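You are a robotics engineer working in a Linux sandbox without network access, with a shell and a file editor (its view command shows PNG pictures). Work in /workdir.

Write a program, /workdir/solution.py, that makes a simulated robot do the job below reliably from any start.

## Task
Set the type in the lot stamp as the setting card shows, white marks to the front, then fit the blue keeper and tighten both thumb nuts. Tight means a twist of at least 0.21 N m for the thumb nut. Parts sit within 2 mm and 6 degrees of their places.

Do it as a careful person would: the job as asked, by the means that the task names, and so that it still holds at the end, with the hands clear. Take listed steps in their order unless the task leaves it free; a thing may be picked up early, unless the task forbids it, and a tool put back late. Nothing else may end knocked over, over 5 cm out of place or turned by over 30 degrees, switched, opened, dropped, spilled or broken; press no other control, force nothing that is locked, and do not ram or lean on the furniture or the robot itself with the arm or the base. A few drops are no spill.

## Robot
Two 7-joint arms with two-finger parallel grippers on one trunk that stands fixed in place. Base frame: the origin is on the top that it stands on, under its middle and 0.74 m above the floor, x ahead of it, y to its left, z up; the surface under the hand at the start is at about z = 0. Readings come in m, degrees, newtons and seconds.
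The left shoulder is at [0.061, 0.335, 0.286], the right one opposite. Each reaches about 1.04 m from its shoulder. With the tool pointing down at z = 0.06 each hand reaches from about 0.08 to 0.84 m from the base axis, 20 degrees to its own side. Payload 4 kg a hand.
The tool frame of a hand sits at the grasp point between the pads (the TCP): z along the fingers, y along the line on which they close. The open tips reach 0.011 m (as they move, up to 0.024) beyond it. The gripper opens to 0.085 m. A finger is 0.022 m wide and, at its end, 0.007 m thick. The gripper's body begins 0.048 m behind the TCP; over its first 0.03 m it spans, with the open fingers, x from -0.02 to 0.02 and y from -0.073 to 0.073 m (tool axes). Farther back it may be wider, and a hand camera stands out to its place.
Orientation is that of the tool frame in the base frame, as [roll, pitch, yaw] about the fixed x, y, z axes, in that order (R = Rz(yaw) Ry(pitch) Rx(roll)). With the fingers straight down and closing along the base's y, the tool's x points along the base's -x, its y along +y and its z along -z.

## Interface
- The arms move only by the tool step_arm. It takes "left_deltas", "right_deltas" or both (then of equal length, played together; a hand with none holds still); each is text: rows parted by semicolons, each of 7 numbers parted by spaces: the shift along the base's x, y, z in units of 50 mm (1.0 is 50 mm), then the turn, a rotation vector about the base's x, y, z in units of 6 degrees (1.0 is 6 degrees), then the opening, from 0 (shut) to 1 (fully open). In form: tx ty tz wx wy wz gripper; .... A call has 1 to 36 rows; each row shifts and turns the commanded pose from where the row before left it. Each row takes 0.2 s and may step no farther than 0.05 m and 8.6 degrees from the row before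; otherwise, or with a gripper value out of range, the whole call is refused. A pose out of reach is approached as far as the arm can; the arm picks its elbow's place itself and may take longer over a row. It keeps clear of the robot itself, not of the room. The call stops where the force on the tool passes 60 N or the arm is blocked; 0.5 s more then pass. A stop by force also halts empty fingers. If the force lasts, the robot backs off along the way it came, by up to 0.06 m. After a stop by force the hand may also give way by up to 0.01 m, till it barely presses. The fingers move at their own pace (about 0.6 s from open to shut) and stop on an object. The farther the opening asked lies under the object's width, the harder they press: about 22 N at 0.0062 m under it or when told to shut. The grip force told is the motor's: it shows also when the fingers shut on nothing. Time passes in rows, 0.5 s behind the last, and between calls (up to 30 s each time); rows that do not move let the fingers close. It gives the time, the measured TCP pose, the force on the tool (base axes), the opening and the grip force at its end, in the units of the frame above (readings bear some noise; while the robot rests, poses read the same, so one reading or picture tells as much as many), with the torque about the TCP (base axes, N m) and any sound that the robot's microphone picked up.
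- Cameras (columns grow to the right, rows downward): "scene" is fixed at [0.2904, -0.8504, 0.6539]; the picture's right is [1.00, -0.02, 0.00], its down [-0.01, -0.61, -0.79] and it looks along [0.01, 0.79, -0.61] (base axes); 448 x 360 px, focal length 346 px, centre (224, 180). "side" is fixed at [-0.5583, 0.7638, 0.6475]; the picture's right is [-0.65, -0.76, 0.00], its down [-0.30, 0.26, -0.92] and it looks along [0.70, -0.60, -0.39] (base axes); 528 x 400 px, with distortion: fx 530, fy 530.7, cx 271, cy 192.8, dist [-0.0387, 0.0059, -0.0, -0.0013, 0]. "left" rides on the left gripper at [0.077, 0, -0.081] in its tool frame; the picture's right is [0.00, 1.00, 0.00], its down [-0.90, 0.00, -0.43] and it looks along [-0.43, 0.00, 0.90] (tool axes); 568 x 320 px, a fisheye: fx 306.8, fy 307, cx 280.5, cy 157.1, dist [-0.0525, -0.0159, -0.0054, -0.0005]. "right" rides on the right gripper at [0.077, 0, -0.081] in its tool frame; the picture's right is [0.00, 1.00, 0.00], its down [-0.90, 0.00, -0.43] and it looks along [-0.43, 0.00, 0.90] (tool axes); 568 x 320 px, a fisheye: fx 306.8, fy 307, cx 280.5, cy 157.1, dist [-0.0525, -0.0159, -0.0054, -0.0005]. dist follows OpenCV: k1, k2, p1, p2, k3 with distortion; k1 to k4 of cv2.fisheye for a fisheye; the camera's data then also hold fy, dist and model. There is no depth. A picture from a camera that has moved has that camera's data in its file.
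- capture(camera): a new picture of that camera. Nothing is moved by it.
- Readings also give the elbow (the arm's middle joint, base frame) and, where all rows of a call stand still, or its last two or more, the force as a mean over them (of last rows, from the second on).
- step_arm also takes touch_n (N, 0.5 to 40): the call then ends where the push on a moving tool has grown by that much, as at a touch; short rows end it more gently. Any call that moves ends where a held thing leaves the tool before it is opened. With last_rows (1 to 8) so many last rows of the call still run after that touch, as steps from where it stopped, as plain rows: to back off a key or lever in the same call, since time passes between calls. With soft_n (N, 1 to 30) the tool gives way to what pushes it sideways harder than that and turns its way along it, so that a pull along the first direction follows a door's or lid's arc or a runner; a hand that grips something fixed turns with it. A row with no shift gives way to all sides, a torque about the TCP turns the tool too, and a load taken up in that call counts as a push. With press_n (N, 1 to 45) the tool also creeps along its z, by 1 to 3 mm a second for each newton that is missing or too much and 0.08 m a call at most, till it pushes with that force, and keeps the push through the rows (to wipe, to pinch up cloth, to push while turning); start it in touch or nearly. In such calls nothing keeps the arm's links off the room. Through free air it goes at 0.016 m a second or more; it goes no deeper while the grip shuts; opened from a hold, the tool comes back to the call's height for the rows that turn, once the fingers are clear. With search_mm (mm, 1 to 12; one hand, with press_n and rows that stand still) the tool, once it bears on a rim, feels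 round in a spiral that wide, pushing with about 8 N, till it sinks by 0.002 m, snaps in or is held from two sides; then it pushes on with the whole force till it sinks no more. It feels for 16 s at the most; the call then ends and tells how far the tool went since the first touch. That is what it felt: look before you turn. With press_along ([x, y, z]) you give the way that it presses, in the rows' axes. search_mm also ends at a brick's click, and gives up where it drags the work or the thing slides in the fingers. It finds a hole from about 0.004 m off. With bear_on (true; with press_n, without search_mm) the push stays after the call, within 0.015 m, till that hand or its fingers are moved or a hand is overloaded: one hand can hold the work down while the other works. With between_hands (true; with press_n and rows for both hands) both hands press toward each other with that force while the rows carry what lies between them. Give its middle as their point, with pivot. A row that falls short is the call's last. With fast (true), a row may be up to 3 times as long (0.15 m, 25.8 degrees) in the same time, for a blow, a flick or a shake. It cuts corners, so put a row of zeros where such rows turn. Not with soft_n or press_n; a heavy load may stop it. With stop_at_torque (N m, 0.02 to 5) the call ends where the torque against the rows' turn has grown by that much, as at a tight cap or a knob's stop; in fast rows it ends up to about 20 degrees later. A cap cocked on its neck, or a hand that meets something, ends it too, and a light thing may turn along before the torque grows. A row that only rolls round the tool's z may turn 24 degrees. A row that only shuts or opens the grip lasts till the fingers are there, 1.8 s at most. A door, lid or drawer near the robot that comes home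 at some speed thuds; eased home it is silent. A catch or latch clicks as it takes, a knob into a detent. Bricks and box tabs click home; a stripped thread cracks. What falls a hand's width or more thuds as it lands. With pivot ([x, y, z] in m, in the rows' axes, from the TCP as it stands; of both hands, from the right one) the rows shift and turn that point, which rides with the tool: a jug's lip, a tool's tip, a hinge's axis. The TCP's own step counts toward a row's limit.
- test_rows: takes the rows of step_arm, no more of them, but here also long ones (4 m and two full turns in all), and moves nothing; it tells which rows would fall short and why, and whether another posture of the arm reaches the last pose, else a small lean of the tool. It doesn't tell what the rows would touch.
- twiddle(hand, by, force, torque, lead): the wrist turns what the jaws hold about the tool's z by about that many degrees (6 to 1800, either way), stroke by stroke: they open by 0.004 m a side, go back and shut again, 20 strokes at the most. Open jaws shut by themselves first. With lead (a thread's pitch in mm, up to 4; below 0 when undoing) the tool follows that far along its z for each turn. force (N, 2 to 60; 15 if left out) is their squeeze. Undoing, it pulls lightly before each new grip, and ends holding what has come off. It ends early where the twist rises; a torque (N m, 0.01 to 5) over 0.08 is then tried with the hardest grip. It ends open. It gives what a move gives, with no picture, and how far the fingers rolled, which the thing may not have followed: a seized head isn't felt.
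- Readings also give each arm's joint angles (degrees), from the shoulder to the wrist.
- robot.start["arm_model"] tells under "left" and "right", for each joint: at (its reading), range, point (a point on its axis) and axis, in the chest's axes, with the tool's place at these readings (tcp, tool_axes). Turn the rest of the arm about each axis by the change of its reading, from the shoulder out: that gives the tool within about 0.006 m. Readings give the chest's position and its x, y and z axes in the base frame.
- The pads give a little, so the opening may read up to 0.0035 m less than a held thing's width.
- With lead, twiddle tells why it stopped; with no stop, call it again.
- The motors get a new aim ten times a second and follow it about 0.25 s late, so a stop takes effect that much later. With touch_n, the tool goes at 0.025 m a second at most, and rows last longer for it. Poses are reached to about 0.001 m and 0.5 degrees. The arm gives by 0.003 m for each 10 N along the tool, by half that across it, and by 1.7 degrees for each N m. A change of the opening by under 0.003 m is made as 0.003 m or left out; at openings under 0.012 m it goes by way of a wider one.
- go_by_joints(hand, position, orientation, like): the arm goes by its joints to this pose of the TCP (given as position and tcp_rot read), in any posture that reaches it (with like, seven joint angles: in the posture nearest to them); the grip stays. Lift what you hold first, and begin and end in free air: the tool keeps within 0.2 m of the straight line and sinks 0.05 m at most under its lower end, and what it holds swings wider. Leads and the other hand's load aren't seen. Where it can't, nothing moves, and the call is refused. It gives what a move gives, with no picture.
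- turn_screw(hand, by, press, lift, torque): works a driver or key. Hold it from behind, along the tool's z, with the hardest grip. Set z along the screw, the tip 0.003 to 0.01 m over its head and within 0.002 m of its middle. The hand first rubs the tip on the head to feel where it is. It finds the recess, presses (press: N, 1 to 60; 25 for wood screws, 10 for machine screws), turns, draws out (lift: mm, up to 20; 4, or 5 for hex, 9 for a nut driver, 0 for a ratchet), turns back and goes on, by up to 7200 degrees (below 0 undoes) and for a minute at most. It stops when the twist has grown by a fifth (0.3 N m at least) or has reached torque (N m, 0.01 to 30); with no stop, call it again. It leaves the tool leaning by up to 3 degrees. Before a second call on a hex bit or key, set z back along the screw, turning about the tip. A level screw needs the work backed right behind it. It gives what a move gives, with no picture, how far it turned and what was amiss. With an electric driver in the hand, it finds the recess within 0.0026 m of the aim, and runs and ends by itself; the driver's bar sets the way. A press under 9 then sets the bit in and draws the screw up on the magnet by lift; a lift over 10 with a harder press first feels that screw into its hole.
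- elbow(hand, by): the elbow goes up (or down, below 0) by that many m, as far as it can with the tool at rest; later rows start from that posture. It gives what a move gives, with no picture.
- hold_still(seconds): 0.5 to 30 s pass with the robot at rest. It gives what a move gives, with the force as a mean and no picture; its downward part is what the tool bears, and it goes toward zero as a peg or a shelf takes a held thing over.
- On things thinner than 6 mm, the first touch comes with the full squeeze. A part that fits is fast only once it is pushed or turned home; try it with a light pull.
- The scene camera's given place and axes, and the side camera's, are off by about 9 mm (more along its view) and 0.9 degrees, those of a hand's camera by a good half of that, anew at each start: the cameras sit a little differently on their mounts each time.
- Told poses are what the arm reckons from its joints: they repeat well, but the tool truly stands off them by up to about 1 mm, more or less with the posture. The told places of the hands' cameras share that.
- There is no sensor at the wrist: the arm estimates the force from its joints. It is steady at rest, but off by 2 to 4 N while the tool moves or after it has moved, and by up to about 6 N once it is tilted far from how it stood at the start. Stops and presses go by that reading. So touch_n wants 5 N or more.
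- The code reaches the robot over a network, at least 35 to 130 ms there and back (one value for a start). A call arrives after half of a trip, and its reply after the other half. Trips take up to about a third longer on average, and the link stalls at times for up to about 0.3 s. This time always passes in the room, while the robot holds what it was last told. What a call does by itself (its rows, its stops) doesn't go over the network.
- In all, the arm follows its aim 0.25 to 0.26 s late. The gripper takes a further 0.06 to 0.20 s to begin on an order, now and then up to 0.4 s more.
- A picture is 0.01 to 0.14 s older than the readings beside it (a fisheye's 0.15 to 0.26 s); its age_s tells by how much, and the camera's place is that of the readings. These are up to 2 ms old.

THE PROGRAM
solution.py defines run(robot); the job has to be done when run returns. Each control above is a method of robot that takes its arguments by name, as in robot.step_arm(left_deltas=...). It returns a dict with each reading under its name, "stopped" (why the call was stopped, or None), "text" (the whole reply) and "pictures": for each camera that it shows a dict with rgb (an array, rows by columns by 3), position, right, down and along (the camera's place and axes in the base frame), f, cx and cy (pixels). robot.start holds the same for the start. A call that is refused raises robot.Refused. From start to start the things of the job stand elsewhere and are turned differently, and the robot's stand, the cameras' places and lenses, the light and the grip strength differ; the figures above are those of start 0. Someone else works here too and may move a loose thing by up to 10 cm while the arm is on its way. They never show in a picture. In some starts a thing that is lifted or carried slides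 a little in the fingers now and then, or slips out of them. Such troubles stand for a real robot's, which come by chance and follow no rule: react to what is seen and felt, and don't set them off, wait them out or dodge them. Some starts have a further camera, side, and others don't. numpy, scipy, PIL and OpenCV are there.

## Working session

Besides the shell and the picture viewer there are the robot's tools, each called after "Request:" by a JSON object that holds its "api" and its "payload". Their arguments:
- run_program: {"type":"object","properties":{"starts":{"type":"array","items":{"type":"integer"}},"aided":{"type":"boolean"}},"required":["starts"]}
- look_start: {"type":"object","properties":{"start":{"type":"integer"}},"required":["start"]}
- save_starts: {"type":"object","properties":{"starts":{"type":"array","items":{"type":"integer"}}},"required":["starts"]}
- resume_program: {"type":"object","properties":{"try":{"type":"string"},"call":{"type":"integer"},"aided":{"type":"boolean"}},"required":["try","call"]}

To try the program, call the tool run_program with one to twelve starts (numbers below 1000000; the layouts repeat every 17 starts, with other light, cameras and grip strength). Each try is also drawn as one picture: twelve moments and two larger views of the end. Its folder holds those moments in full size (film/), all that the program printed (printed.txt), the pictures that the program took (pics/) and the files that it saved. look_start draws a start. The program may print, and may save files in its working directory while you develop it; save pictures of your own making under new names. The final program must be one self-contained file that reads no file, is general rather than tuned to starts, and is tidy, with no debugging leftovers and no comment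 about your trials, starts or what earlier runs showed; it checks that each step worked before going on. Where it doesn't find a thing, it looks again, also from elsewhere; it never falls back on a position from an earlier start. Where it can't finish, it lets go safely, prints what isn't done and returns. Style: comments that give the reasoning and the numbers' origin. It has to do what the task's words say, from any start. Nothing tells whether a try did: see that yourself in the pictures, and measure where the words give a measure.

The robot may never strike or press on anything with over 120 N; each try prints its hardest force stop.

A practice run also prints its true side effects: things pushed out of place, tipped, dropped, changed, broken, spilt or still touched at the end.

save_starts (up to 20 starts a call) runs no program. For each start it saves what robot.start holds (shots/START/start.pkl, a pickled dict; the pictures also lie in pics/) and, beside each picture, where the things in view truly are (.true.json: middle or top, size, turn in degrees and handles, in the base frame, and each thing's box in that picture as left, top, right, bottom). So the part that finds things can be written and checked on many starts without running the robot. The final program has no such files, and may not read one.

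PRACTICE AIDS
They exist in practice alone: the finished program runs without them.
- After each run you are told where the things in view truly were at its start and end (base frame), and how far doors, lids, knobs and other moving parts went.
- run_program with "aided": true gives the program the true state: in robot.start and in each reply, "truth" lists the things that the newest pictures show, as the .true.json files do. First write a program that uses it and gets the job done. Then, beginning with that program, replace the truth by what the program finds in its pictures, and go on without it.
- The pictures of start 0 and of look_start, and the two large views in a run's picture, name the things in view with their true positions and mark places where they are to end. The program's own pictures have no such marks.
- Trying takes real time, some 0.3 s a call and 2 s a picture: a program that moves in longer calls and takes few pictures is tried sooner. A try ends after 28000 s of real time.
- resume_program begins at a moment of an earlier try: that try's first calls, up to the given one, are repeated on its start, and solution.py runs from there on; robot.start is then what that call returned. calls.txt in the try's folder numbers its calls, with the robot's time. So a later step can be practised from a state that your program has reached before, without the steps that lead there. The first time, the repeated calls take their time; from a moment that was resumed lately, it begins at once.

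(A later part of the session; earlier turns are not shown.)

View /workdir/m.png

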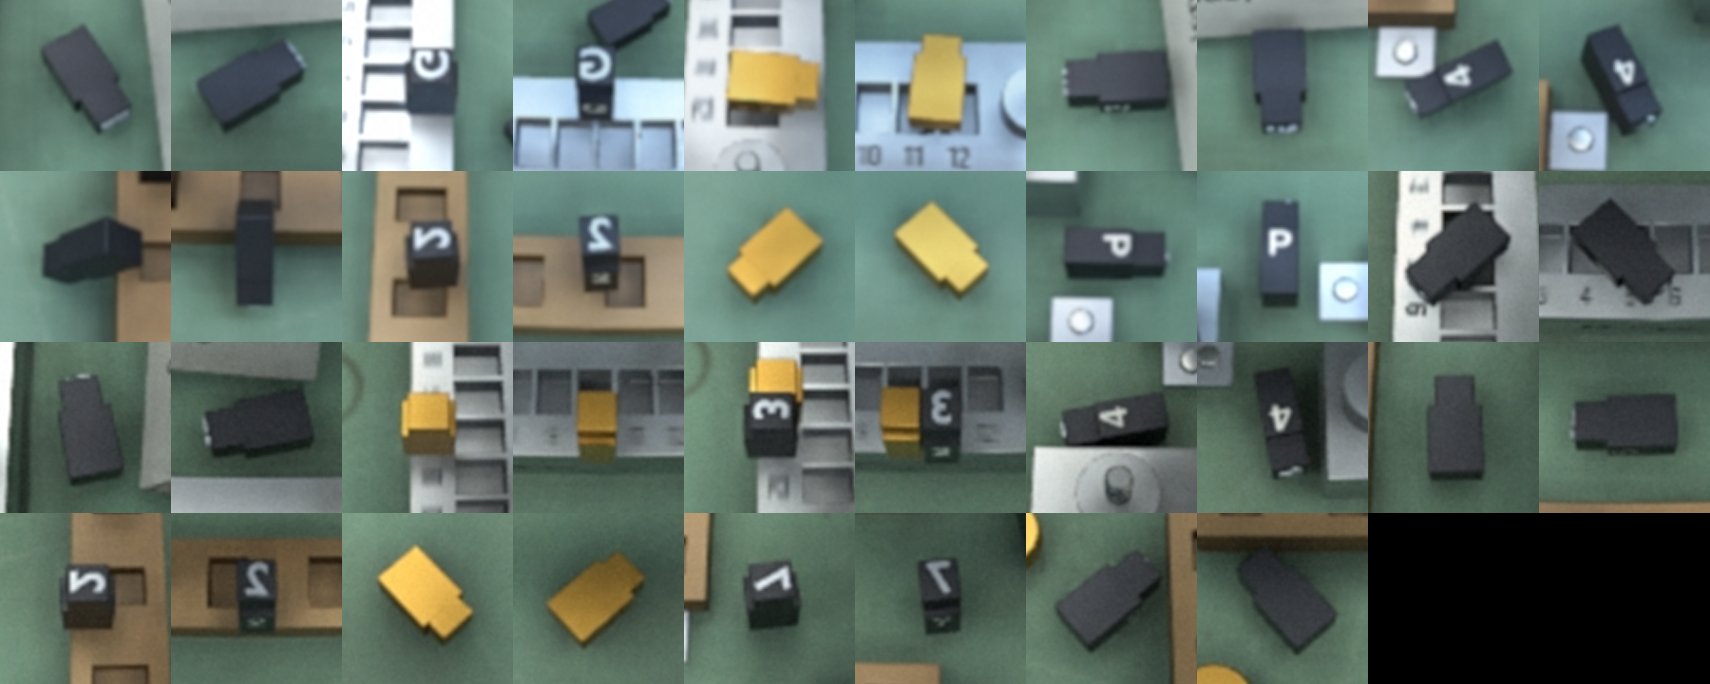

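```bash
cd /workdir && ls && wc -l src/*.py
```

```text
build.sh
data.py
dev
drops.py
dry.py
dump.py
dump2.py
ed.py
fitchase.py
geo.py
he_left0.npy
kin.py
lay.py
lg.py
lg2.py
lib0.py
m.png
m1.py
m2.py
mock.py
pics
runs
shots
show.py
sol.py
solution.py
src
start0
t1.py
t2.py
t3.py
t4.py
t5.py
t6.py
t7.py
tr.py
   15 src/00_head.py
  319 src/10_geometry.py
  391 src/20_vision.py
  353 src/30_arm.py
   56 src/40_room.py
  292 src/50_survey.py
  160 src/60_grasp.py
  369 src/70_job.py
 1955 total
```

```bash
cd /workdir && cat src/00*.py src/10_geometry.py 2>/dev/null
```

```text
"""Set the lot stamp: type and spacers as the card shows, then keeper and thumb nuts."""

import collections
import functools
import itertools

import cv2
import numpy as np
from numpy.linalg import norm
from scipy.optimize import linear_sum_assignment
from scipy.spatial.transform import Rotation


class Trouble(Exception):
    """A step did not work; the caller may try another way."""


# --------------------------------------------------------------------------
# Poses: 4 x 4 matrices, lengths in metres, angles in degrees
# --------------------------------------------------------------------------

X, Y, Z = np.eye(3)


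def pose(position=(0, 0, 0), rotation=np.eye(3)):
    result = np.eye(4)
    result[:3, :3], result[:3, 3] = rotation, position
    return result


def shift(x=0.0, y=0.0, z=0.0):
    return pose((x, y, z))


def rotation_of(vector):
    return cv2.Rodrigues(np.asarray(vector, float))[0]


def turn(axis, degrees):
    return pose(rotation=rotation_of(np.radians(degrees) * np.asarray(axis, float)))


def nudge(six):
    """The pose made of a shift and a rotation vector (radians)."""
    return pose(six[:3], rotation_of(six[3:6]))


def inverse(frame):
    return pose(-frame[:3, 3] @ frame[:3, :3], frame[:3, :3].T)


def carry(frame, points):
    """Points given in a frame, expressed in that frame's parent."""
    return np.asarray(points, float) @ frame[:3, :3].T + frame[:3, 3]


def difference(start, end):
    """Shift and rotation vector, in the parent's axes, that lead from start to end."""
    spin = Rotation.from_matrix(end[:3, :3] @ start[:3, :3].T).as_rotvec()
    return end[:3, 3] - start[:3, 3], spin


def advance(start, move, spin):
    return pose(start[:3, 3] + move, rotation_of(spin) @ start[:3, :3])


def between(start, end, stride, swing):
    """Poses on the straight way to end, at most stride metres and swing degrees apart."""
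    move, spin = difference(start, end)
    count = int(np.ceil(max(norm(move) / stride, np.degrees(norm(spin)) / swing, 1e-6)))
    return [advance(start, move * k / count, spin * k / count) for k in range(1, count + 1)]


def levelled(frame, z=0.0):
    """The upright pose at height z with this frame's place and heading."""
    return flat(*frame[:2, 3], heading(frame), z)


def at_height(frame, z):
    return shift(z=z - frame[2, 3]) @ frame


def heading(frame):
    return np.degrees(np.arctan2(frame[1, 0], frame[0, 0]))


def lean(frame):
    """Angle between a frame's z and the vertical."""
    return np.degrees(np.arccos(np.clip(frame[2, 2], -1, 1)))


def flat(x, y, yaw=0.0, z=0.0):
    return shift(x, y, z) @ turn(Z, yaw)


def apart(one, other):
    return norm(one[:3, 3] - other[:3, 3])


# Turns an upright frame into a tool that points down, its camera on the +x side.
DOWN = turn(X, 180)


class Shape:
    """A rigid thing: solids that collide and hide, and edges that pictures show."""

    def __init__(self, boxes=(), posts=(), lines=(), rings=(), spacing=0.003):
        """boxes: (low corner, high corner); posts: upright cylinders (x, y, radius,
        bottom, top); lines: (end, end); rings: level circles (x, y, z, radius)."""
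        self.boxes = [(np.array(low, float), np.array(high, float)) for low, high in boxes]
        self.posts = list(posts)
        points, tangents = [np.zeros((0, 3))], [np.zeros((0, 3))]
        for a, b in lines:
            a, b = np.array(a, float), np.array(b, float)
            length = norm(b - a)
            # Stay off the corners, where two edges blur into one another.
            end = min(0.0015 / length, 0.5)
            steps = np.linspace(end, 1 - end, max(1, round(length / spacing)))
            points.append(a + steps[:, None] * (b - a))
            tangents.append(np.tile((b - a) / length, (len(steps), 1)))
        for x, y, z, radius in rings:
            angle = np.linspace(0, 2 * np.pi, max(12, round(6.3 * radius / spacing)), False)
            cos, sin = np.cos(angle), np.sin(angle)
            points.append(np.column_stack([x + radius * cos, y + radius * sin, z + 0 * cos]))
            tangents.append(np.column_stack([-sin, cos, 0 * cos]))
        self.points, self.tangents = np.vstack(points), np.vstack(tangents)
        self.hulls = self.solids()
        self.corners = np.vstack(self.hulls)
        self.middle = (self.corners.min(0) + self.corners.max(0)) / 2
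        self.radius = norm(self.corners - self.middle, axis=1).max()

    def core(self):
        """Points that lie over 2.5 mm deep inside the solids."""
        low, high = self.corners.min(0) + 0.003, self.corners.max(0) - 0.003
        grid = np.array(list(itertools.product(*map(np.arange, low, high, [0.0035] * 3))))
        return grid[self.distance(grid) < -0.0025]

    def distance(self, points):
        """Signed distance of points (own frame) from the solids."""
        best = np.full(points.shape[:-1], np.inf)
        gaps = [np.maximum(low - points, points - high) for low, high in self.boxes]
        for x, y, radius, bottom, top in self.posts:
            outward = np.hypot(points[..., 0] - x, points[..., 1] - y) - radius
            upward = np.maximum(bottom - points[..., 2], points[..., 2] - top)
            gaps.append(np.stack([outward, upward], -1))
        for gap in gaps:
            outside = norm(np.maximum(gap, 0), axis=-1)
            best = np.minimum(best, outside + np.minimum(gap.max(-1), 0))
        return best

    def hides(self, eye, points, grow):
        """Which points (own frame) lie behind the solids, grown by so much, seen from eye."""
        ray = points - eye + 1e-12
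        hidden = np.zeros(len(points), bool)
        for low, high in self.boxes:
            a, b = (low - grow - eye) / ray, (high + grow - eye) / ray
            enter, leave = np.minimum(a, b).max(1), np.maximum(a, b).min(1)
            hidden |= (enter < leave) & (enter < 1) & (leave > 0)
        for x, y, radius, bottom, top in self.posts:
            offset = eye[:2] - (x, y)
            square = (ray[:, :2] ** 2).sum(1)
            middle = -(ray[:, :2] @ offset) / square
            half = np.sqrt(np.maximum(
                middle ** 2 - (offset @ offset - (radius + grow) ** 2) / square, 0))
            a, b = (bottom - grow - eye[2]) / ray[:, 2], (top + grow - eye[2]) / ray[:, 2]
            enter = np.maximum(middle - half, np.minimum(a, b))
            leave = np.minimum(middle + half, np.maximum(a, b))
            hidden |= (enter < leave) & (enter < 1) & (leave > 0)
        return hidden

    def solids(self):
        """For each solid, points whose convex hull it is."""
        circle = np.linspace(0, 2 * np.pi, 16, False)
        return ([np.array(list(itertools.product(*zip(low, high)))) for low, high in self.boxes]
                + [np.array([(x + radius * np.cos(a), y + radius * np.sin(a), z)
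                             for a in circle for z in (bottom, top)])
                   for x, y, radius, bottom, top in self.posts])


def block(length, width, bottom, top, x=0.0, y=0.0):
    return (x - length / 2, y - width / 2, bottom), (x + length / 2, y + width / 2, top)


def rectangle(length, width, z, x=0.0, y=0.0):
    corners = [(x + a * length / 2, y + b * width / 2, z)
               for a, b in ((-1, -1), (1, -1), (1, 1), (-1, 1))]
    return list(zip(corners, corners[1:] + corners[:1]))


def uprights(length, width, bottom, top):
    return [((x, y, bottom), (x, y, top))
            for x in (-length / 2, length / 2) for y in (-width / 2, width / 2)]


# --------------------------------------------------------------------------
# The parts. Their sizes were measured by fitting these outlines to hand-camera
# pictures. Each frame has its origin under the part's middle, x along the row
# of type from pocket 1 to pocket 12, y to the back and z up.
# --------------------------------------------------------------------------

CHASE_TOP, BOSS_TOP, STUD_TOP, POCKET_FLOOR = 0.0326, 0.046, 0.066, 0.020
POCKETS = (np.arange(12) - 5.5) * 0.017
STUDS = (-0.122, 0.122)
CHASE_SOLIDS = dict(
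    boxes=[block(0.280, 0.056, 0, CHASE_TOP)],
    posts=[post for x in STUDS
           for post in ((x, 0, 0.0125, 0, BOSS_TOP), (x, 0, 0.004, 0, STUD_TOP))])
CHASE_OUTLINE = Shape(**CHASE_SOLIDS, lines=rectangle(0.280, 0.056, CHASE_TOP), spacing=0.004)
FULL_CHASE = Shape(**CHASE_SOLIDS, lines=rectangle(0.280, 0.056, CHASE_TOP),
                   rings=[(x, 0, *ring) for x in STUDS
                          for ring in ((BOSS_TOP, 0.0125), (STUD_TOP, 0.004))])
CHASE = Shape(
    **CHASE_SOLIDS,
    lines=rectangle(0.280, 0.056, CHASE_TOP)
    + [line for x in POCKETS for line in rectangle(0.0148, 0.0208, CHASE_TOP, x)],
    rings=[(x, 0, BOSS_TOP, 0.0125) for x in STUDS])

SHANK = (0.014, 0.020, 0.026)       # of type and spacers: along the row, across it, height
HEAD_WIDTH = 0.015


def slug(height):
    """A piece of type or a spacer: a shank with two shoulders and a narrower head."""
    thick, wide, shoulder = SHANK
    half = [(wide / 2, 0), (wide / 2, shoulder), (HEAD_WIDTH / 2, shoulder),
            (HEAD_WIDTH / 2, height)]
    profile = half + [(-y, z) for y, z in half[::-1]]
    lines = [((-thick / 2, y, z), (thick / 2, y, z)) for y, z in profile]
    lines += [((x, *a), (x, *b)) for a, b in zip(profile, profile[1:] + profile[:1])
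              for x in (-thick / 2, thick / 2)]
    return Shape([block(thick, wide, 0, shoulder), block(thick, HEAD_WIDTH, 0, height)],
                 lines=lines, spacing=0.0015)


TYPE_HEIGHT, SPACER_HEIGHT = 0.038, 0.034
TYPE, SPACER = slug(TYPE_HEIGHT), slug(SPACER_HEIGHT)

HOLDER_FLOOR, HOLDER_TOP = 0.008, 0.016
HOLDER_SEATS = (np.arange(5) - 2) * 0.042
HOLDER = Shape([block(0.206, 0.040, 0, HOLDER_TOP)], spacing=0.004,
               lines=rectangle(0.206, 0.040, HOLDER_TOP) + rectangle(0.206, 0.040, 0))

KEEPER_WIDTH, KEEPER_THICK = 0.044, 0.008
KEEPER = Shape(
    [block(0.276, 0.0135, 0, KEEPER_THICK, y=y) for y in (-0.01525, 0.01525)]
    + [block(0.0345, KEEPER_WIDTH, 0, KEEPER_THICK, x=x) for x in (-0.12075, 0.12075)],
    lines=[line for z in (0, KEEPER_THICK)
           for line in rectangle(0.276, KEEPER_WIDTH, z) + rectangle(0.207, 0.017, z)],
    rings=[(x, 0, KEEPER_THICK, 0.0052) for x in STUDS])

NUT_WIDTH, NUT_HEIGHT = 0.028, 0.016
NUT = Shape(posts=[(0, 0, NUT_WIDTH / 2, 0, NUT_HEIGHT)], spacing=0.002,
            rings=[(0, 0, z, r) for z in (0, NUT_HEIGHT) for r in (0.0134, 0.0049)])

# The card leans back by 30 degrees. Its frame has its origin in the middle of the lower
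# edge, y up the sheet and z out of it; the solid takes in the prop behind it.
CARD_STANCE = shift(z=0.0057) @ turn(X, 60)
CELLS, CELL_SIZE = (np.arange(12) - 5.5) * 0.0327, (0.0305, 0.044)
FRONT_ROW, MIRRORED_ROW = 0.081, 0.177
CARD = Shape([block(0.420, 0.306, -0.17, 0, y=0.147)], spacing=0.008,
             lines=rectangle(0.420, 0.300, 0, y=0.150)
             + rectangle(0.390, CELL_SIZE[1], 0, y=FRONT_ROW)
             + rectangle(0.390, CELL_SIZE[1], 0, y=MIRRORED_ROW))


class Thing:
    """A shape at a pose in the base frame."""

    def __init__(self, shape, frame, name=""):
        self.shape, self.frame, self.name = shape, frame, name
        self.glyph = None       # of a piece of type: its sign, as the card prints it

    @property
    def middle(self):
        return carry(self.frame, self.shape.middle)

    def distance(self, points):
        return self.shape.distance(carry(inverse(self.frame), points))

    def hides(self, eye, points, grow):
        back = inverse(self.frame)
        return self.shape.hides(carry(back, eye), carry(back, points), grow)


# --------------------------------------------------------------------------
# The gripper, in its tool frame
# --------------------------------------------------------------------------

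FULL_OPENING = 0.085


def tip_reach(opening):
    """How far the fingertips reach past the TCP: 11 mm when open, 24 mm when shut,
    on the arc of a 62 mm link."""
    return 0.024 - 0.062 + np.sqrt(0.062 ** 2 - (opening / 2 - 0.0045) ** 2)


def finger_boxes(opening):
    """Pad, finger back and linkage on either side, as (low corner, high corner)."""
    tip, gap = tip_reach(opening), opening / 2
    one_side = [((-0.011, gap, tip - 0.038), (0.011, gap + 0.007, tip)),
                ((-0.008, gap + 0.004, tip - 0.040), (0.008, gap + 0.014, tip - 0.012)),
                ((-0.018, gap, -0.060), (0.018, gap + 0.036, tip - 0.034))]
    return one_side + [((low[0], -high[1], low[2]), (high[0], -low[1], high[2]))
                       for low, high in one_side]


def box_points(low, high, spacing):
    """Points all over a box's surface."""
    axes = [np.linspace(a, b, int(np.ceil((b - a) / spacing)) + 1) for a, b in zip(low, high)]
    grid = np.array(list(itertools.product(*axes)))
    return grid[(np.isclose(grid, low) | np.isclose(grid, high)).any(1)]


# The rest of the hand, as the side camera shows it, with about 5 mm to spare: knuckle
# housing, camera block, cable block, the wrist's own camera and the wrist.
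HAND_BODY = np.vstack(
    [box_points(low, high, 0.025) for low, high in (
        ((-0.025, -0.065, -0.080), (0.025, 0.065, -0.045)),
        ((0.050, -0.025, -0.122), (0.107, 0.025, -0.072)),
        ((-0.063, -0.020, -0.125), (-0.040, 0.020, -0.070)),
        ((0.040, -0.050, -0.175), (0.085, 0.050, -0.135)))]
    + [[(0.048 * np.cos(a), 0.048 * np.sin(a), z) for a in np.linspace(0, 2 * np.pi, 12, False)]
       for z in np.arange(-0.31, -0.07, 0.026)])


@functools.lru_cache
def hand_points(opening):
    """Points over the whole hand; close together on the pads, which work in tight places."""
    boxes = finger_boxes(opening)
    return np.vstack([box_points(low, high, spacing)
                      for (low, high), spacing in zip(boxes, (0.0056, 0.008, 0.018) * 2)]
                     + [HAND_BODY])
```

```bash
cd /workdir && cat src/20_vision.py
```

```text
# --------------------------------------------------------------------------
# Pictures and outline fitting
# --------------------------------------------------------------------------

# Colours as log(red / green) + i log(blue / green), less the same for the bench's mat:
# that takes out both the light's strength and the camera's cast. Medians over many pictures.
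GREY, WOOD, BRASS, BLUE = 0.18 + 0.14j, 0.39 - 0.09j, 0.38 - 0.52j, -0.15 + 0.32j
COLOURS = {TYPE: GREY, SPACER: BRASS, NUT: BRASS, KEEPER: BLUE}


def camera_pose(picture):
    axes = np.column_stack([picture["right"], picture["down"], picture["along"]])
    left, _, right = np.linalg.svd(axes)
    return pose(picture["position"], left @ right)


class View:
    """One picture of a hand camera, with the state of that hand."""

    def __init__(self, picture, arm, opening):
        self.rgb = np.asarray(picture["rgb"], np.float32)
        self.arm, self.opening = arm, opening
        self.told = camera_pose(picture)
        self.tool = self.told @ inverse(arm.mount)
        self.focal = np.array([picture["f"], picture.get("fy", picture["f"])])
        self.centre = np.array([picture["cx"], picture["cy"]])
        self.warp = np.r_[np.asarray(picture["dist"])[3::-1], 1.0]
        self.clear = self.clear_pixels()
        red, green, blue = cv2.split(np.log(cv2.GaussianBlur(self.rgb, (0, 0), 0.8) + 4))
        tint = red - green + 1j * (blue - green)
        # The mat is the bright one of the green things; the wall behind it is a dark green.
        mat = (tint.real < -0.12) & (tint.imag < -0.02) & (self.clear > 0)
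        mat = mat & (green > np.percentile(green[mat], 80) - 0.5) if mat.any() else self.clear > 0
        self.tint = tint - np.median(tint.real[mat]) - 1j * np.median(tint.imag[mat])
        self.light = green - np.median(green[mat])

    @property
    def camera(self):
        return self.told @ self.arm.mount_error

    @property
    def eye(self):
        return self.camera[:3, 3]

    def project(self, points, camera=None):
        """Pixels of points in the base frame, by OpenCV's fisheye model."""
        local = carry(inverse(self.camera if camera is None else camera), points)
        radius = np.hypot(local[..., 0], local[..., 1]) + 1e-12
        # Beyond 80 degrees the model's polynomial would fold back into the picture.
        angle = np.minimum(np.arctan2(radius, local[..., 2]), 1.4)
        scale = angle * np.polyval(self.warp, angle ** 2) / radius
        return self.centre + self.focal * local[..., :2] * scale[..., None]

    def rays(self, pixels):
        """Unit directions in the base frame of pixels."""
        offset = (np.asarray(pixels, float) - self.centre) / self.focal
        radius = norm(offset, axis=-1) + 1e-12
        angle = radius
        for _ in range(8):
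            angle = np.minimum(radius / np.polyval(self.warp, angle ** 2), 1.4)
        local = np.concatenate([offset * (np.sin(angle) / radius)[..., None],
                                np.cos(angle)[..., None]], -1)
        return local @ self.camera[:3, :3].T

    def on_level(self, pixels, z):
        """Where the pixels' rays meet the level plane at height z."""
        rays = self.rays(pixels)
        return self.eye + rays * ((z - self.eye[2]) / np.minimum(rays[..., 2], -1e-3))[..., None]

    def clear_pixels(self):
        """1 where the picture shows the room: not the fingers, the rim or the dark corners."""
        rows, columns = self.rgb.shape[:2]
        mask = np.zeros((rows, columns), np.float32)
        cv2.circle(mask, (round(self.centre[0]), round(self.centre[1])), 290, 1, -1)
        mask[:3], mask[-3:], mask[:, :3], mask[:, -3:] = 0, 0, 0, 0
        grow = self.arm.mount_doubt
        for low, high in finger_boxes(self.opening):
            corners = Shape([(np.array(low) - grow, np.array(high) + grow)]).corners
            pixels = self.project(carry(self.tool, corners)).round().astype(np.int32)
            cv2.fillConvexPoly(mask, cv2.convexHull(pixels), 0)
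        return mask

    def shows(self, colour):
        """For each pixel, from -1 if it is not of that colour to 1 if it is; 0 if hidden."""
        ratio = self.tint / colour
        # Brass and wood lie 40 degrees of hue apart; paper, steel and type all count as grey.
        share = np.clip(1.2 * ratio.real, 0, 1) * (
            np.abs(np.angle(ratio)) < np.radians(30 if colour == GREY else 20))
        return ((2 * share - 1) * self.clear).astype(np.float32)

    def sees(self, points, others=()):
        """Which points are in the clear part of the picture and behind none of the others."""
        seen = sample(self.clear, self.project(points), cv2.INTER_NEAREST) > 0
        for other in others:
            seen &= ~other.hides(self.eye, points, 0.0008)
        return seen

    def paint(self, points, image=None):
        return sample(self.rgb if image is None else image, self.project(points))


def sample(image, pixels, method=cv2.INTER_LINEAR):
    """An image's values at an array of (column, row) pixels; 0 outside it."""
    pixels = np.asarray(pixels, np.float32)
    count = pixels.size // 2
    # OpenCV takes a map of at most 32767 rows and columns.
    table = np.zeros((count // 1024 + 1, 1024, 2), np.float32)
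    table.reshape(-1, 2)[:count] = pixels.reshape(-1, 2)
    values = cv2.remap(image, table, None, method)
    values = values.reshape(-1, *image.shape[2:])[:count]
    return values.reshape(*pixels.shape[:-1], *image.shape[2:])


class Edges:
    """The edges of a thing as found in one view, within reach pixels of where they should be."""

    def __init__(self, view, shape, frame, reach, others=()):
        points = carry(frame, shape.points)
        seen = view.sees(points, others)
        seen &= ~Thing(shape, frame).hides(view.eye, points, -0.0001)
        points, tangents = points[seen], shape.tangents[seen] @ frame[:3, :3].T
        pixels = view.project(points)
        along = view.project(points + 1e-4 * tangents) - pixels
        along /= norm(along, axis=1, keepdims=True) + 1e-12
        normal = np.column_stack([-along[:, 1], along[:, 0]])

        # The colour profile across each edge, averaged over 4 px along it against the grain.
        steps = np.arange(-reach - 1, reach + 1.01, 0.25)
        across = pixels[:, None] + steps[None, :, None] * normal[:, None]
        profile = np.mean([sample(view.rgb, across + k * along[:, None], cv2.INTER_CUBIC)
                           for k in (-1.5, -0.5, 0.5, 1.5)], 0)
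        slope, steps = norm(profile[:, 4:] - profile[:, :-4], axis=2), steps[2:-2]
        peaks = np.zeros_like(slope)
        peaks[:, 1:-1] = (slope[:, 1:-1] >= slope[:, :-2]) & (slope[:, 1:-1] > slope[:, 2:])
        # The strongest step wins, with a leaning to the nearer ones.
        merit = slope * peaks * np.exp(-0.5 * (steps / (0.8 * reach)) ** 2)
        index, best = np.arange(len(points)), np.clip(merit.argmax(1), 1, len(steps) - 2)
        before, top, after = (slope[index, best + k] for k in (-1, 0, 1))
        vertex = np.clip(0.5 * (before - after) / (before - 2 * top + after - 1e-9), -1, 1)
        offset = steps[best] + 0.25 * vertex
        found = (top > 7) & (peaks[index, best] > 0)    # grain makes steps of up to 7 levels

        self.view, self.expected = view, len(points)
        self.points, self.normal = shape.points[seen][found], normal[found]
        self.pixels = pixels[found] + offset[found, None] * self.normal

    def errors(self, frame, camera=None):
        pixels = self.view.project(carry(frame, self.points), camera)
        return ((pixels - self.pixels) * self.normal).sum(1)


def adjust(errors, values, spread, scale):
    """Robust least squares. spread is each value's prior deviation from 0 (0 keeps it fixed);
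    errors much above scale pixels count as wrong matches."""
    values, spread = np.array(values, float), np.asarray(spread, float)
    free = np.flatnonzero(spread > 0)
    for _ in range(4):
        base = errors(values)
        slopes = np.column_stack([(errors(values + 1e-6 * np.eye(len(values))[k]) - base) / 1e-6
                                  for k in free])
        weighted = slopes.T / (1 + (base / scale) ** 2)
        prior = 1 / spread[free] ** 2
        values[free] -= np.linalg.solve(weighted @ slopes + np.diag(prior),
                                        weighted @ base + prior * values[free])
    return values


def loose(x=0.0, y=0.0, z=0.0, roll=0.0, pitch=0.0, yaw=0.0):
    """How far a pose may be off, along and about three axes (metres, degrees)."""
    return np.r_[x, y, z, np.radians([roll, pitch, yaw])]


def fit(shape, frame, views, spread, reaches=(4, 2.5, 1.5, 1.5), others=(), pivot=None):
    """Move a shape onto its edges in the views, about a pivot (a pose; its own frame if left
    out). Gives the new frame and its support: the share of the visible edge points that
    then lie within a pixel of an edge in the pictures."""
    pivot = frame if pivot is None else pivot
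    local, change = inverse(pivot) @ frame, np.zeros(6)
    for reach in reaches:
        found = [Edges(view, shape, pivot @ nudge(change) @ local, reach, others)
                 for view in views]

        def errors(values):
            moved = pivot @ nudge(values) @ local
            return np.concatenate([edges.errors(moved) for edges in found])

        change = adjust(errors, change, spread, reach / 4)
    expected = sum(edges.expected for edges in found)
    return pivot @ nudge(change) @ local, (np.abs(errors(change)) < 1).sum() / max(expected, 20)


def calibrate(arm, chase, views, others):
    """Find how the arm's camera truly sits on its mount, together with the chase's pose,
    from views of the chase from several sides. Gives that pose and the fit's support."""
    values = np.zeros(12)
    start = arm.mount_error
    # The mount is told to about 5 mm and half a degree; twice that leaves it free.
    spread = np.r_[loose(0.010, 0.010, 0.015, 1, 1, 1), loose(0.02, 0.02, 0.0002, 0, 0, 5)]
    stages = [(CHASE_OUTLINE, reach) for reach in (10, 6, 4, 3)]
    for shape, reach in stages + [(CHASE, reach) for reach in (3, 2, 1.5)]:
        found = [Edges(view, shape, chase @ nudge(values[6:]), reach, others) for view in views]

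        def errors(values):
            return np.concatenate([edges.errors(chase @ nudge(values[6:]),
                                                edges.view.told @ start @ nudge(values))
                                   for edges in found])

        values = adjust(errors, values, spread, reach / 4)
        arm.mount_error = start @ nudge(values)
    support = (np.abs(errors(values)) < 1).sum() / max(sum(e.expected for e in found), 20)
    return chase @ nudge(values[6:]), support


def find_bars(views, colour, size, level, yaws=range(0, 180, 3), open_back=False):
    """Flat rectangles of a colour and size (length, width) at a level, the clearest first,
    as (contrast, frame); contrast is 1 for a whole one with other colours all round it.
    With open_back the colour may go on behind the rectangle."""
    cell, rim = 0.004, 0.016
    (length, width), origin = size, np.array([-0.2, -0.9])
    grid = origin + cell * np.stack(np.meshgrid(np.arange(300), np.arange(450)), -1)
    points = np.dstack([grid, np.full(grid.shape[:2], level)])
    total, weight = 0, 0.1
    for view in views:
        # Steep, near views are sharper, and less is hidden in them.
        trust = norm(points - view.eye, axis=2) ** -4
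        total = total + trust * view.paint(points, view.shows(colour))
        weight = weight + trust * view.paint(points, view.clear)
    plan = (total / weight).astype(np.float32)

    steps = cell * np.arange(-round(length / cell / 2) - 8, round(length / cell / 2) + 9)
    offsets = steps[None] + 1j * steps[:, None]
    contrasts = []
    for yaw in yaws:
        local = offsets * np.exp(-1j * np.radians(yaw))
        outside = np.maximum(np.abs(local.real) - length / 2, np.abs(local.imag) - width / 2)
        inside = np.clip(0.5 - outside / cell, 0, 1)
        ring = (outside > cell) & (outside < rim + cell) & ((local.imag < 0) | (not open_back))
        contrasts.append(cv2.filter2D(plan, -1, inside / inside.sum() - ring / ring.sum()) / 2)
    best, angle = np.max(contrasts, 0), np.argmax(contrasts, 0)
    bars = []
    while best.max() > 0.3 and len(bars) < 6:
        peak = np.unravel_index(best.argmax(), best.shape)
        bars.append((best[peak], flat(*grid[peak], yaws[angle[peak]])))
        local = np.abs(carry(inverse(bars[-1][1]), points))
        best[(local[..., 0] < 0.8 * length) & (local[..., 1] < width)] = 0
    return bars


def match(shape, frames, moves, views, images):
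    """Shift each of the frames, by one of the moves, to where the shape's silhouette covers
    the most of the views' images (1 for its colour, -1 for others). Gives (cover, frame)
    for each, cover being the net area in square metres, as a mean over the views."""
    covers = np.zeros((len(frames), len(moves)))
    for view, image in zip(views, images):
        for cover, frame in zip(covers, frames):
            middle = carry(frame, shape.middle)
            scale = view.focal[0] / norm(middle - view.eye)
            centre, places = view.project(middle), view.project(middle + moves)
            half = int(1.3 * scale * shape.radius) + 2
            margin = int(np.abs(places - centre).max()) + 2
            stencil = np.zeros((2 * half + 1,) * 2, np.float32)
            for hull in shape.hulls:
                pixels = (view.project(carry(frame, hull)) - centre + half) * 16
                cv2.fillConvexPoly(stencil, cv2.convexHull(pixels.astype(np.int32)), 1, shift=4)
            window = cv2.getRectSubPix(image, (2 * (half + margin) + 1,) * 2, tuple(centre))
            overlap = cv2.matchTemplate(window, stencil, cv2.TM_CCORR)
            cover += sample(overlap, places - centre + margin) / scale ** 2 / len(views)
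    return [(cover.max(), shift(*moves[cover.argmax()]) @ frame)
            for cover, frame in zip(covers, frames)]


def stances(shape, point, level):
    """The ways in which a small part may rest at a place: (frame, whether it needs a prop)."""
    if shape is NUT:
        attitudes = [(0, X, 0)] + [(tilt, X, yaw) for tilt in (20, 40, 90)
                                   for yaw in range(0, 360, 30)]
    else:
        attitudes = [(tilt, axis, yaw) for tilt in (0, 30, 45, 60, 75, 90, 110, 180)
                     for axis in ((X, Y) if tilt % 180 else (X,))
                     for yaw in range(0, 360 if tilt % 180 else 180, 15)]
    for tilt, axis, yaw in attitudes:
        frame = flat(*point[:2], yaw) @ turn(axis, tilt) @ shift(*-shape.middle)
        yield shift(z=level - carry(frame, shape.corners)[:, 2].min()) @ frame, tilt % 90 > 0


def recognise(shapes, point, level, views, colour, others):
    """The part near a point that best explains the views, and the support of its outline."""
    images = [view.shows(colour) for view in views]
    steps = np.arange(-0.018, 0.0181, 0.001)
    moves = np.array([(x, y, 0) for x in steps for y in steps])
    trials = []
    for shape in shapes:
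        frames, propped = zip(*stances(shape, point, level))
        found = sorted(zip(match(shape, frames, moves, views, images), propped),
                       key=lambda entry: -entry[0][0])
        for kind in (False, True):
            trials += [(shape, frame, kind) for (_, frame), p in found if p == kind][:6]
    results = []
    for shape, frame, propped in trials:
        spread = loose(0.004, 0.004, 0.002, 10, 10, 10) if propped else loose(0.004, 0.004, yaw=10)
        frame, support = fit(shape, frame, views, spread, others=others,
                             pivot=pose(carry(frame, shape.middle)))
        cover = match(shape, [frame], np.zeros((1, 3)), views, images)[0][0]
        # These parts show about 5 square centimetres. A propped pose has more freedom to
        # fit by chance, so it must do clearly better.
        results.append((cover / 5e-4 + support - 0.12 * propped, support, Thing(shape, frame)))
    _, support, thing = max(results, key=lambda result: result[0])
    return thing, support


PRINT_STEP = 0.00025    # what a pixel measures in a straightened picture of a face


def straighten(view, face, width, height, step=PRINT_STEP, image=None):
    """A flat face (a frame, z out of it) as seen from straight in front."""
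    across, up = (step * (np.arange(n) - (n - 1) / 2) for n in (round(width / step),
                                                                round(height / step)))
    grid = np.stack(np.meshgrid(across, -up, [0]), -1)[:, :, 0]
    return view.paint(carry(face, grid), image)


def card_glyph(view, cell):
    """The white sign in one of the card's cells, cut to its bounds; None for a spacer's cell."""
    size = (CELL_SIZE[0] - 0.004, CELL_SIZE[1] - 0.008, 0.0004)
    if straighten(view, cell, *size, view.shows(BRASS)).mean() > 0:
        return None
    grey = straighten(view, cell, *size).mean(2)
    dark, bright = np.percentile(grey, (20, 98))
    grey = np.clip((grey - dark) / (bright - dark + 1e-6), 0, 1).astype(np.float32)
    count, labels, stats, _ = cv2.connectedComponentsWithStats((grey > 0.5).astype(np.uint8))
    if count < 2:
        raise Trouble("a cell of the card is blank")
    x, y, width, height, _ = stats[1 + stats[1:, 4].argmax()]
    return grey[y:y + height, x:x + width]


def resemblance(glyph, frame, views):
    """How well a piece of type at frame shows a sign, -1 to 1: as the white mark on its
    front and, mirrored, as its face. Each counts by how squarely and closely it is seen."""
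    total, weights = 0.0, 1e-6
    for face, sign, height in ((shift(0, -SHANK[1] / 2, 0.019) @ turn(X, 90), glyph, 0.0100),
                               (shift(z=TYPE_HEIGHT + 0.001), glyph[:, ::-1], 0.0117)):
        face = frame @ face
        for view in views:
            ray = view.eye - face[:3, 3]
            square = ray @ face[:3, 2] / norm(ray)
            if square < 0.3 or not view.sees(carry(face, 0.005 * np.array([X, -X, Y, -Y]))).all():
                continue
            patch = straighten(view, face, 0.0155, 0.017).mean(2).astype(np.float32)
            best = -1
            for stretch in (0.8, 0.9, 1.0, 1.1):
                rows = round(height / PRINT_STEP)
                columns = min(round(stretch * rows * sign.shape[1] / sign.shape[0]), 48)
                template = np.zeros((56, 50), np.float32)
                top, left = (56 - rows) // 2, (50 - columns) // 2
                template[top:top + rows, left:left + columns] = cv2.resize(sign, (columns, rows))
                template = cv2.GaussianBlur(template, (0, 0), 1.5)
                best = max(best, cv2.matchTemplate(patch, template, cv2.TM_CCOEFF_NORMED).max())
            weight = (square / norm(ray)) ** 2
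            total, weights = total + weight * best, weights + weight
    return total / weights


def darkness(frame, views, others):
    """How dark the flanks of a piece of type at frame are: 1 for black, 0 for the mat's
    brightness. In a picture they have under a third of that, an empty pocket over half."""
    flank = [(SHANK[0] / 2 + 0.0002, y, z) for y in (-0.005, 0, 0.005)
             for z in np.arange(0.003, 0.036, 0.004)]
    light = [np.zeros(0)]
    for view, way in itertools.product(views, (0, 180)):
        side = frame @ turn(Z, way)
        ray = view.eye - side[:3, 3]
        if ray @ side[:3, 0] > 0.25 * norm(ray):
            points = carry(side, flank)
            light.append(view.paint(points, view.light)[view.sees(points, others)])
    light = np.concatenate(light)
    return 1 - np.exp(np.median(light)) if len(light) > 5 else 1


def likeness(part, frame, views, others=()):
    """How clearly the views show the part at frame, up to 1: standing type by its sign, the
    rest by colour, which counts double since a quarter of a part may be hole or shadow."""
    if part.shape is TYPE and lean(frame) < 25:
        return min(resemblance(part.glyph, frame, views), darkness(frame, views, others))
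    points = carry(frame, part.shape.core)
    shares = np.concatenate([
        view.paint(points, view.shows(COLOURS[part.shape]))[view.sees(points, others)]
        for view in views])
    return min(2 * shares.sum() / max(len(shares), 1), 1)
```

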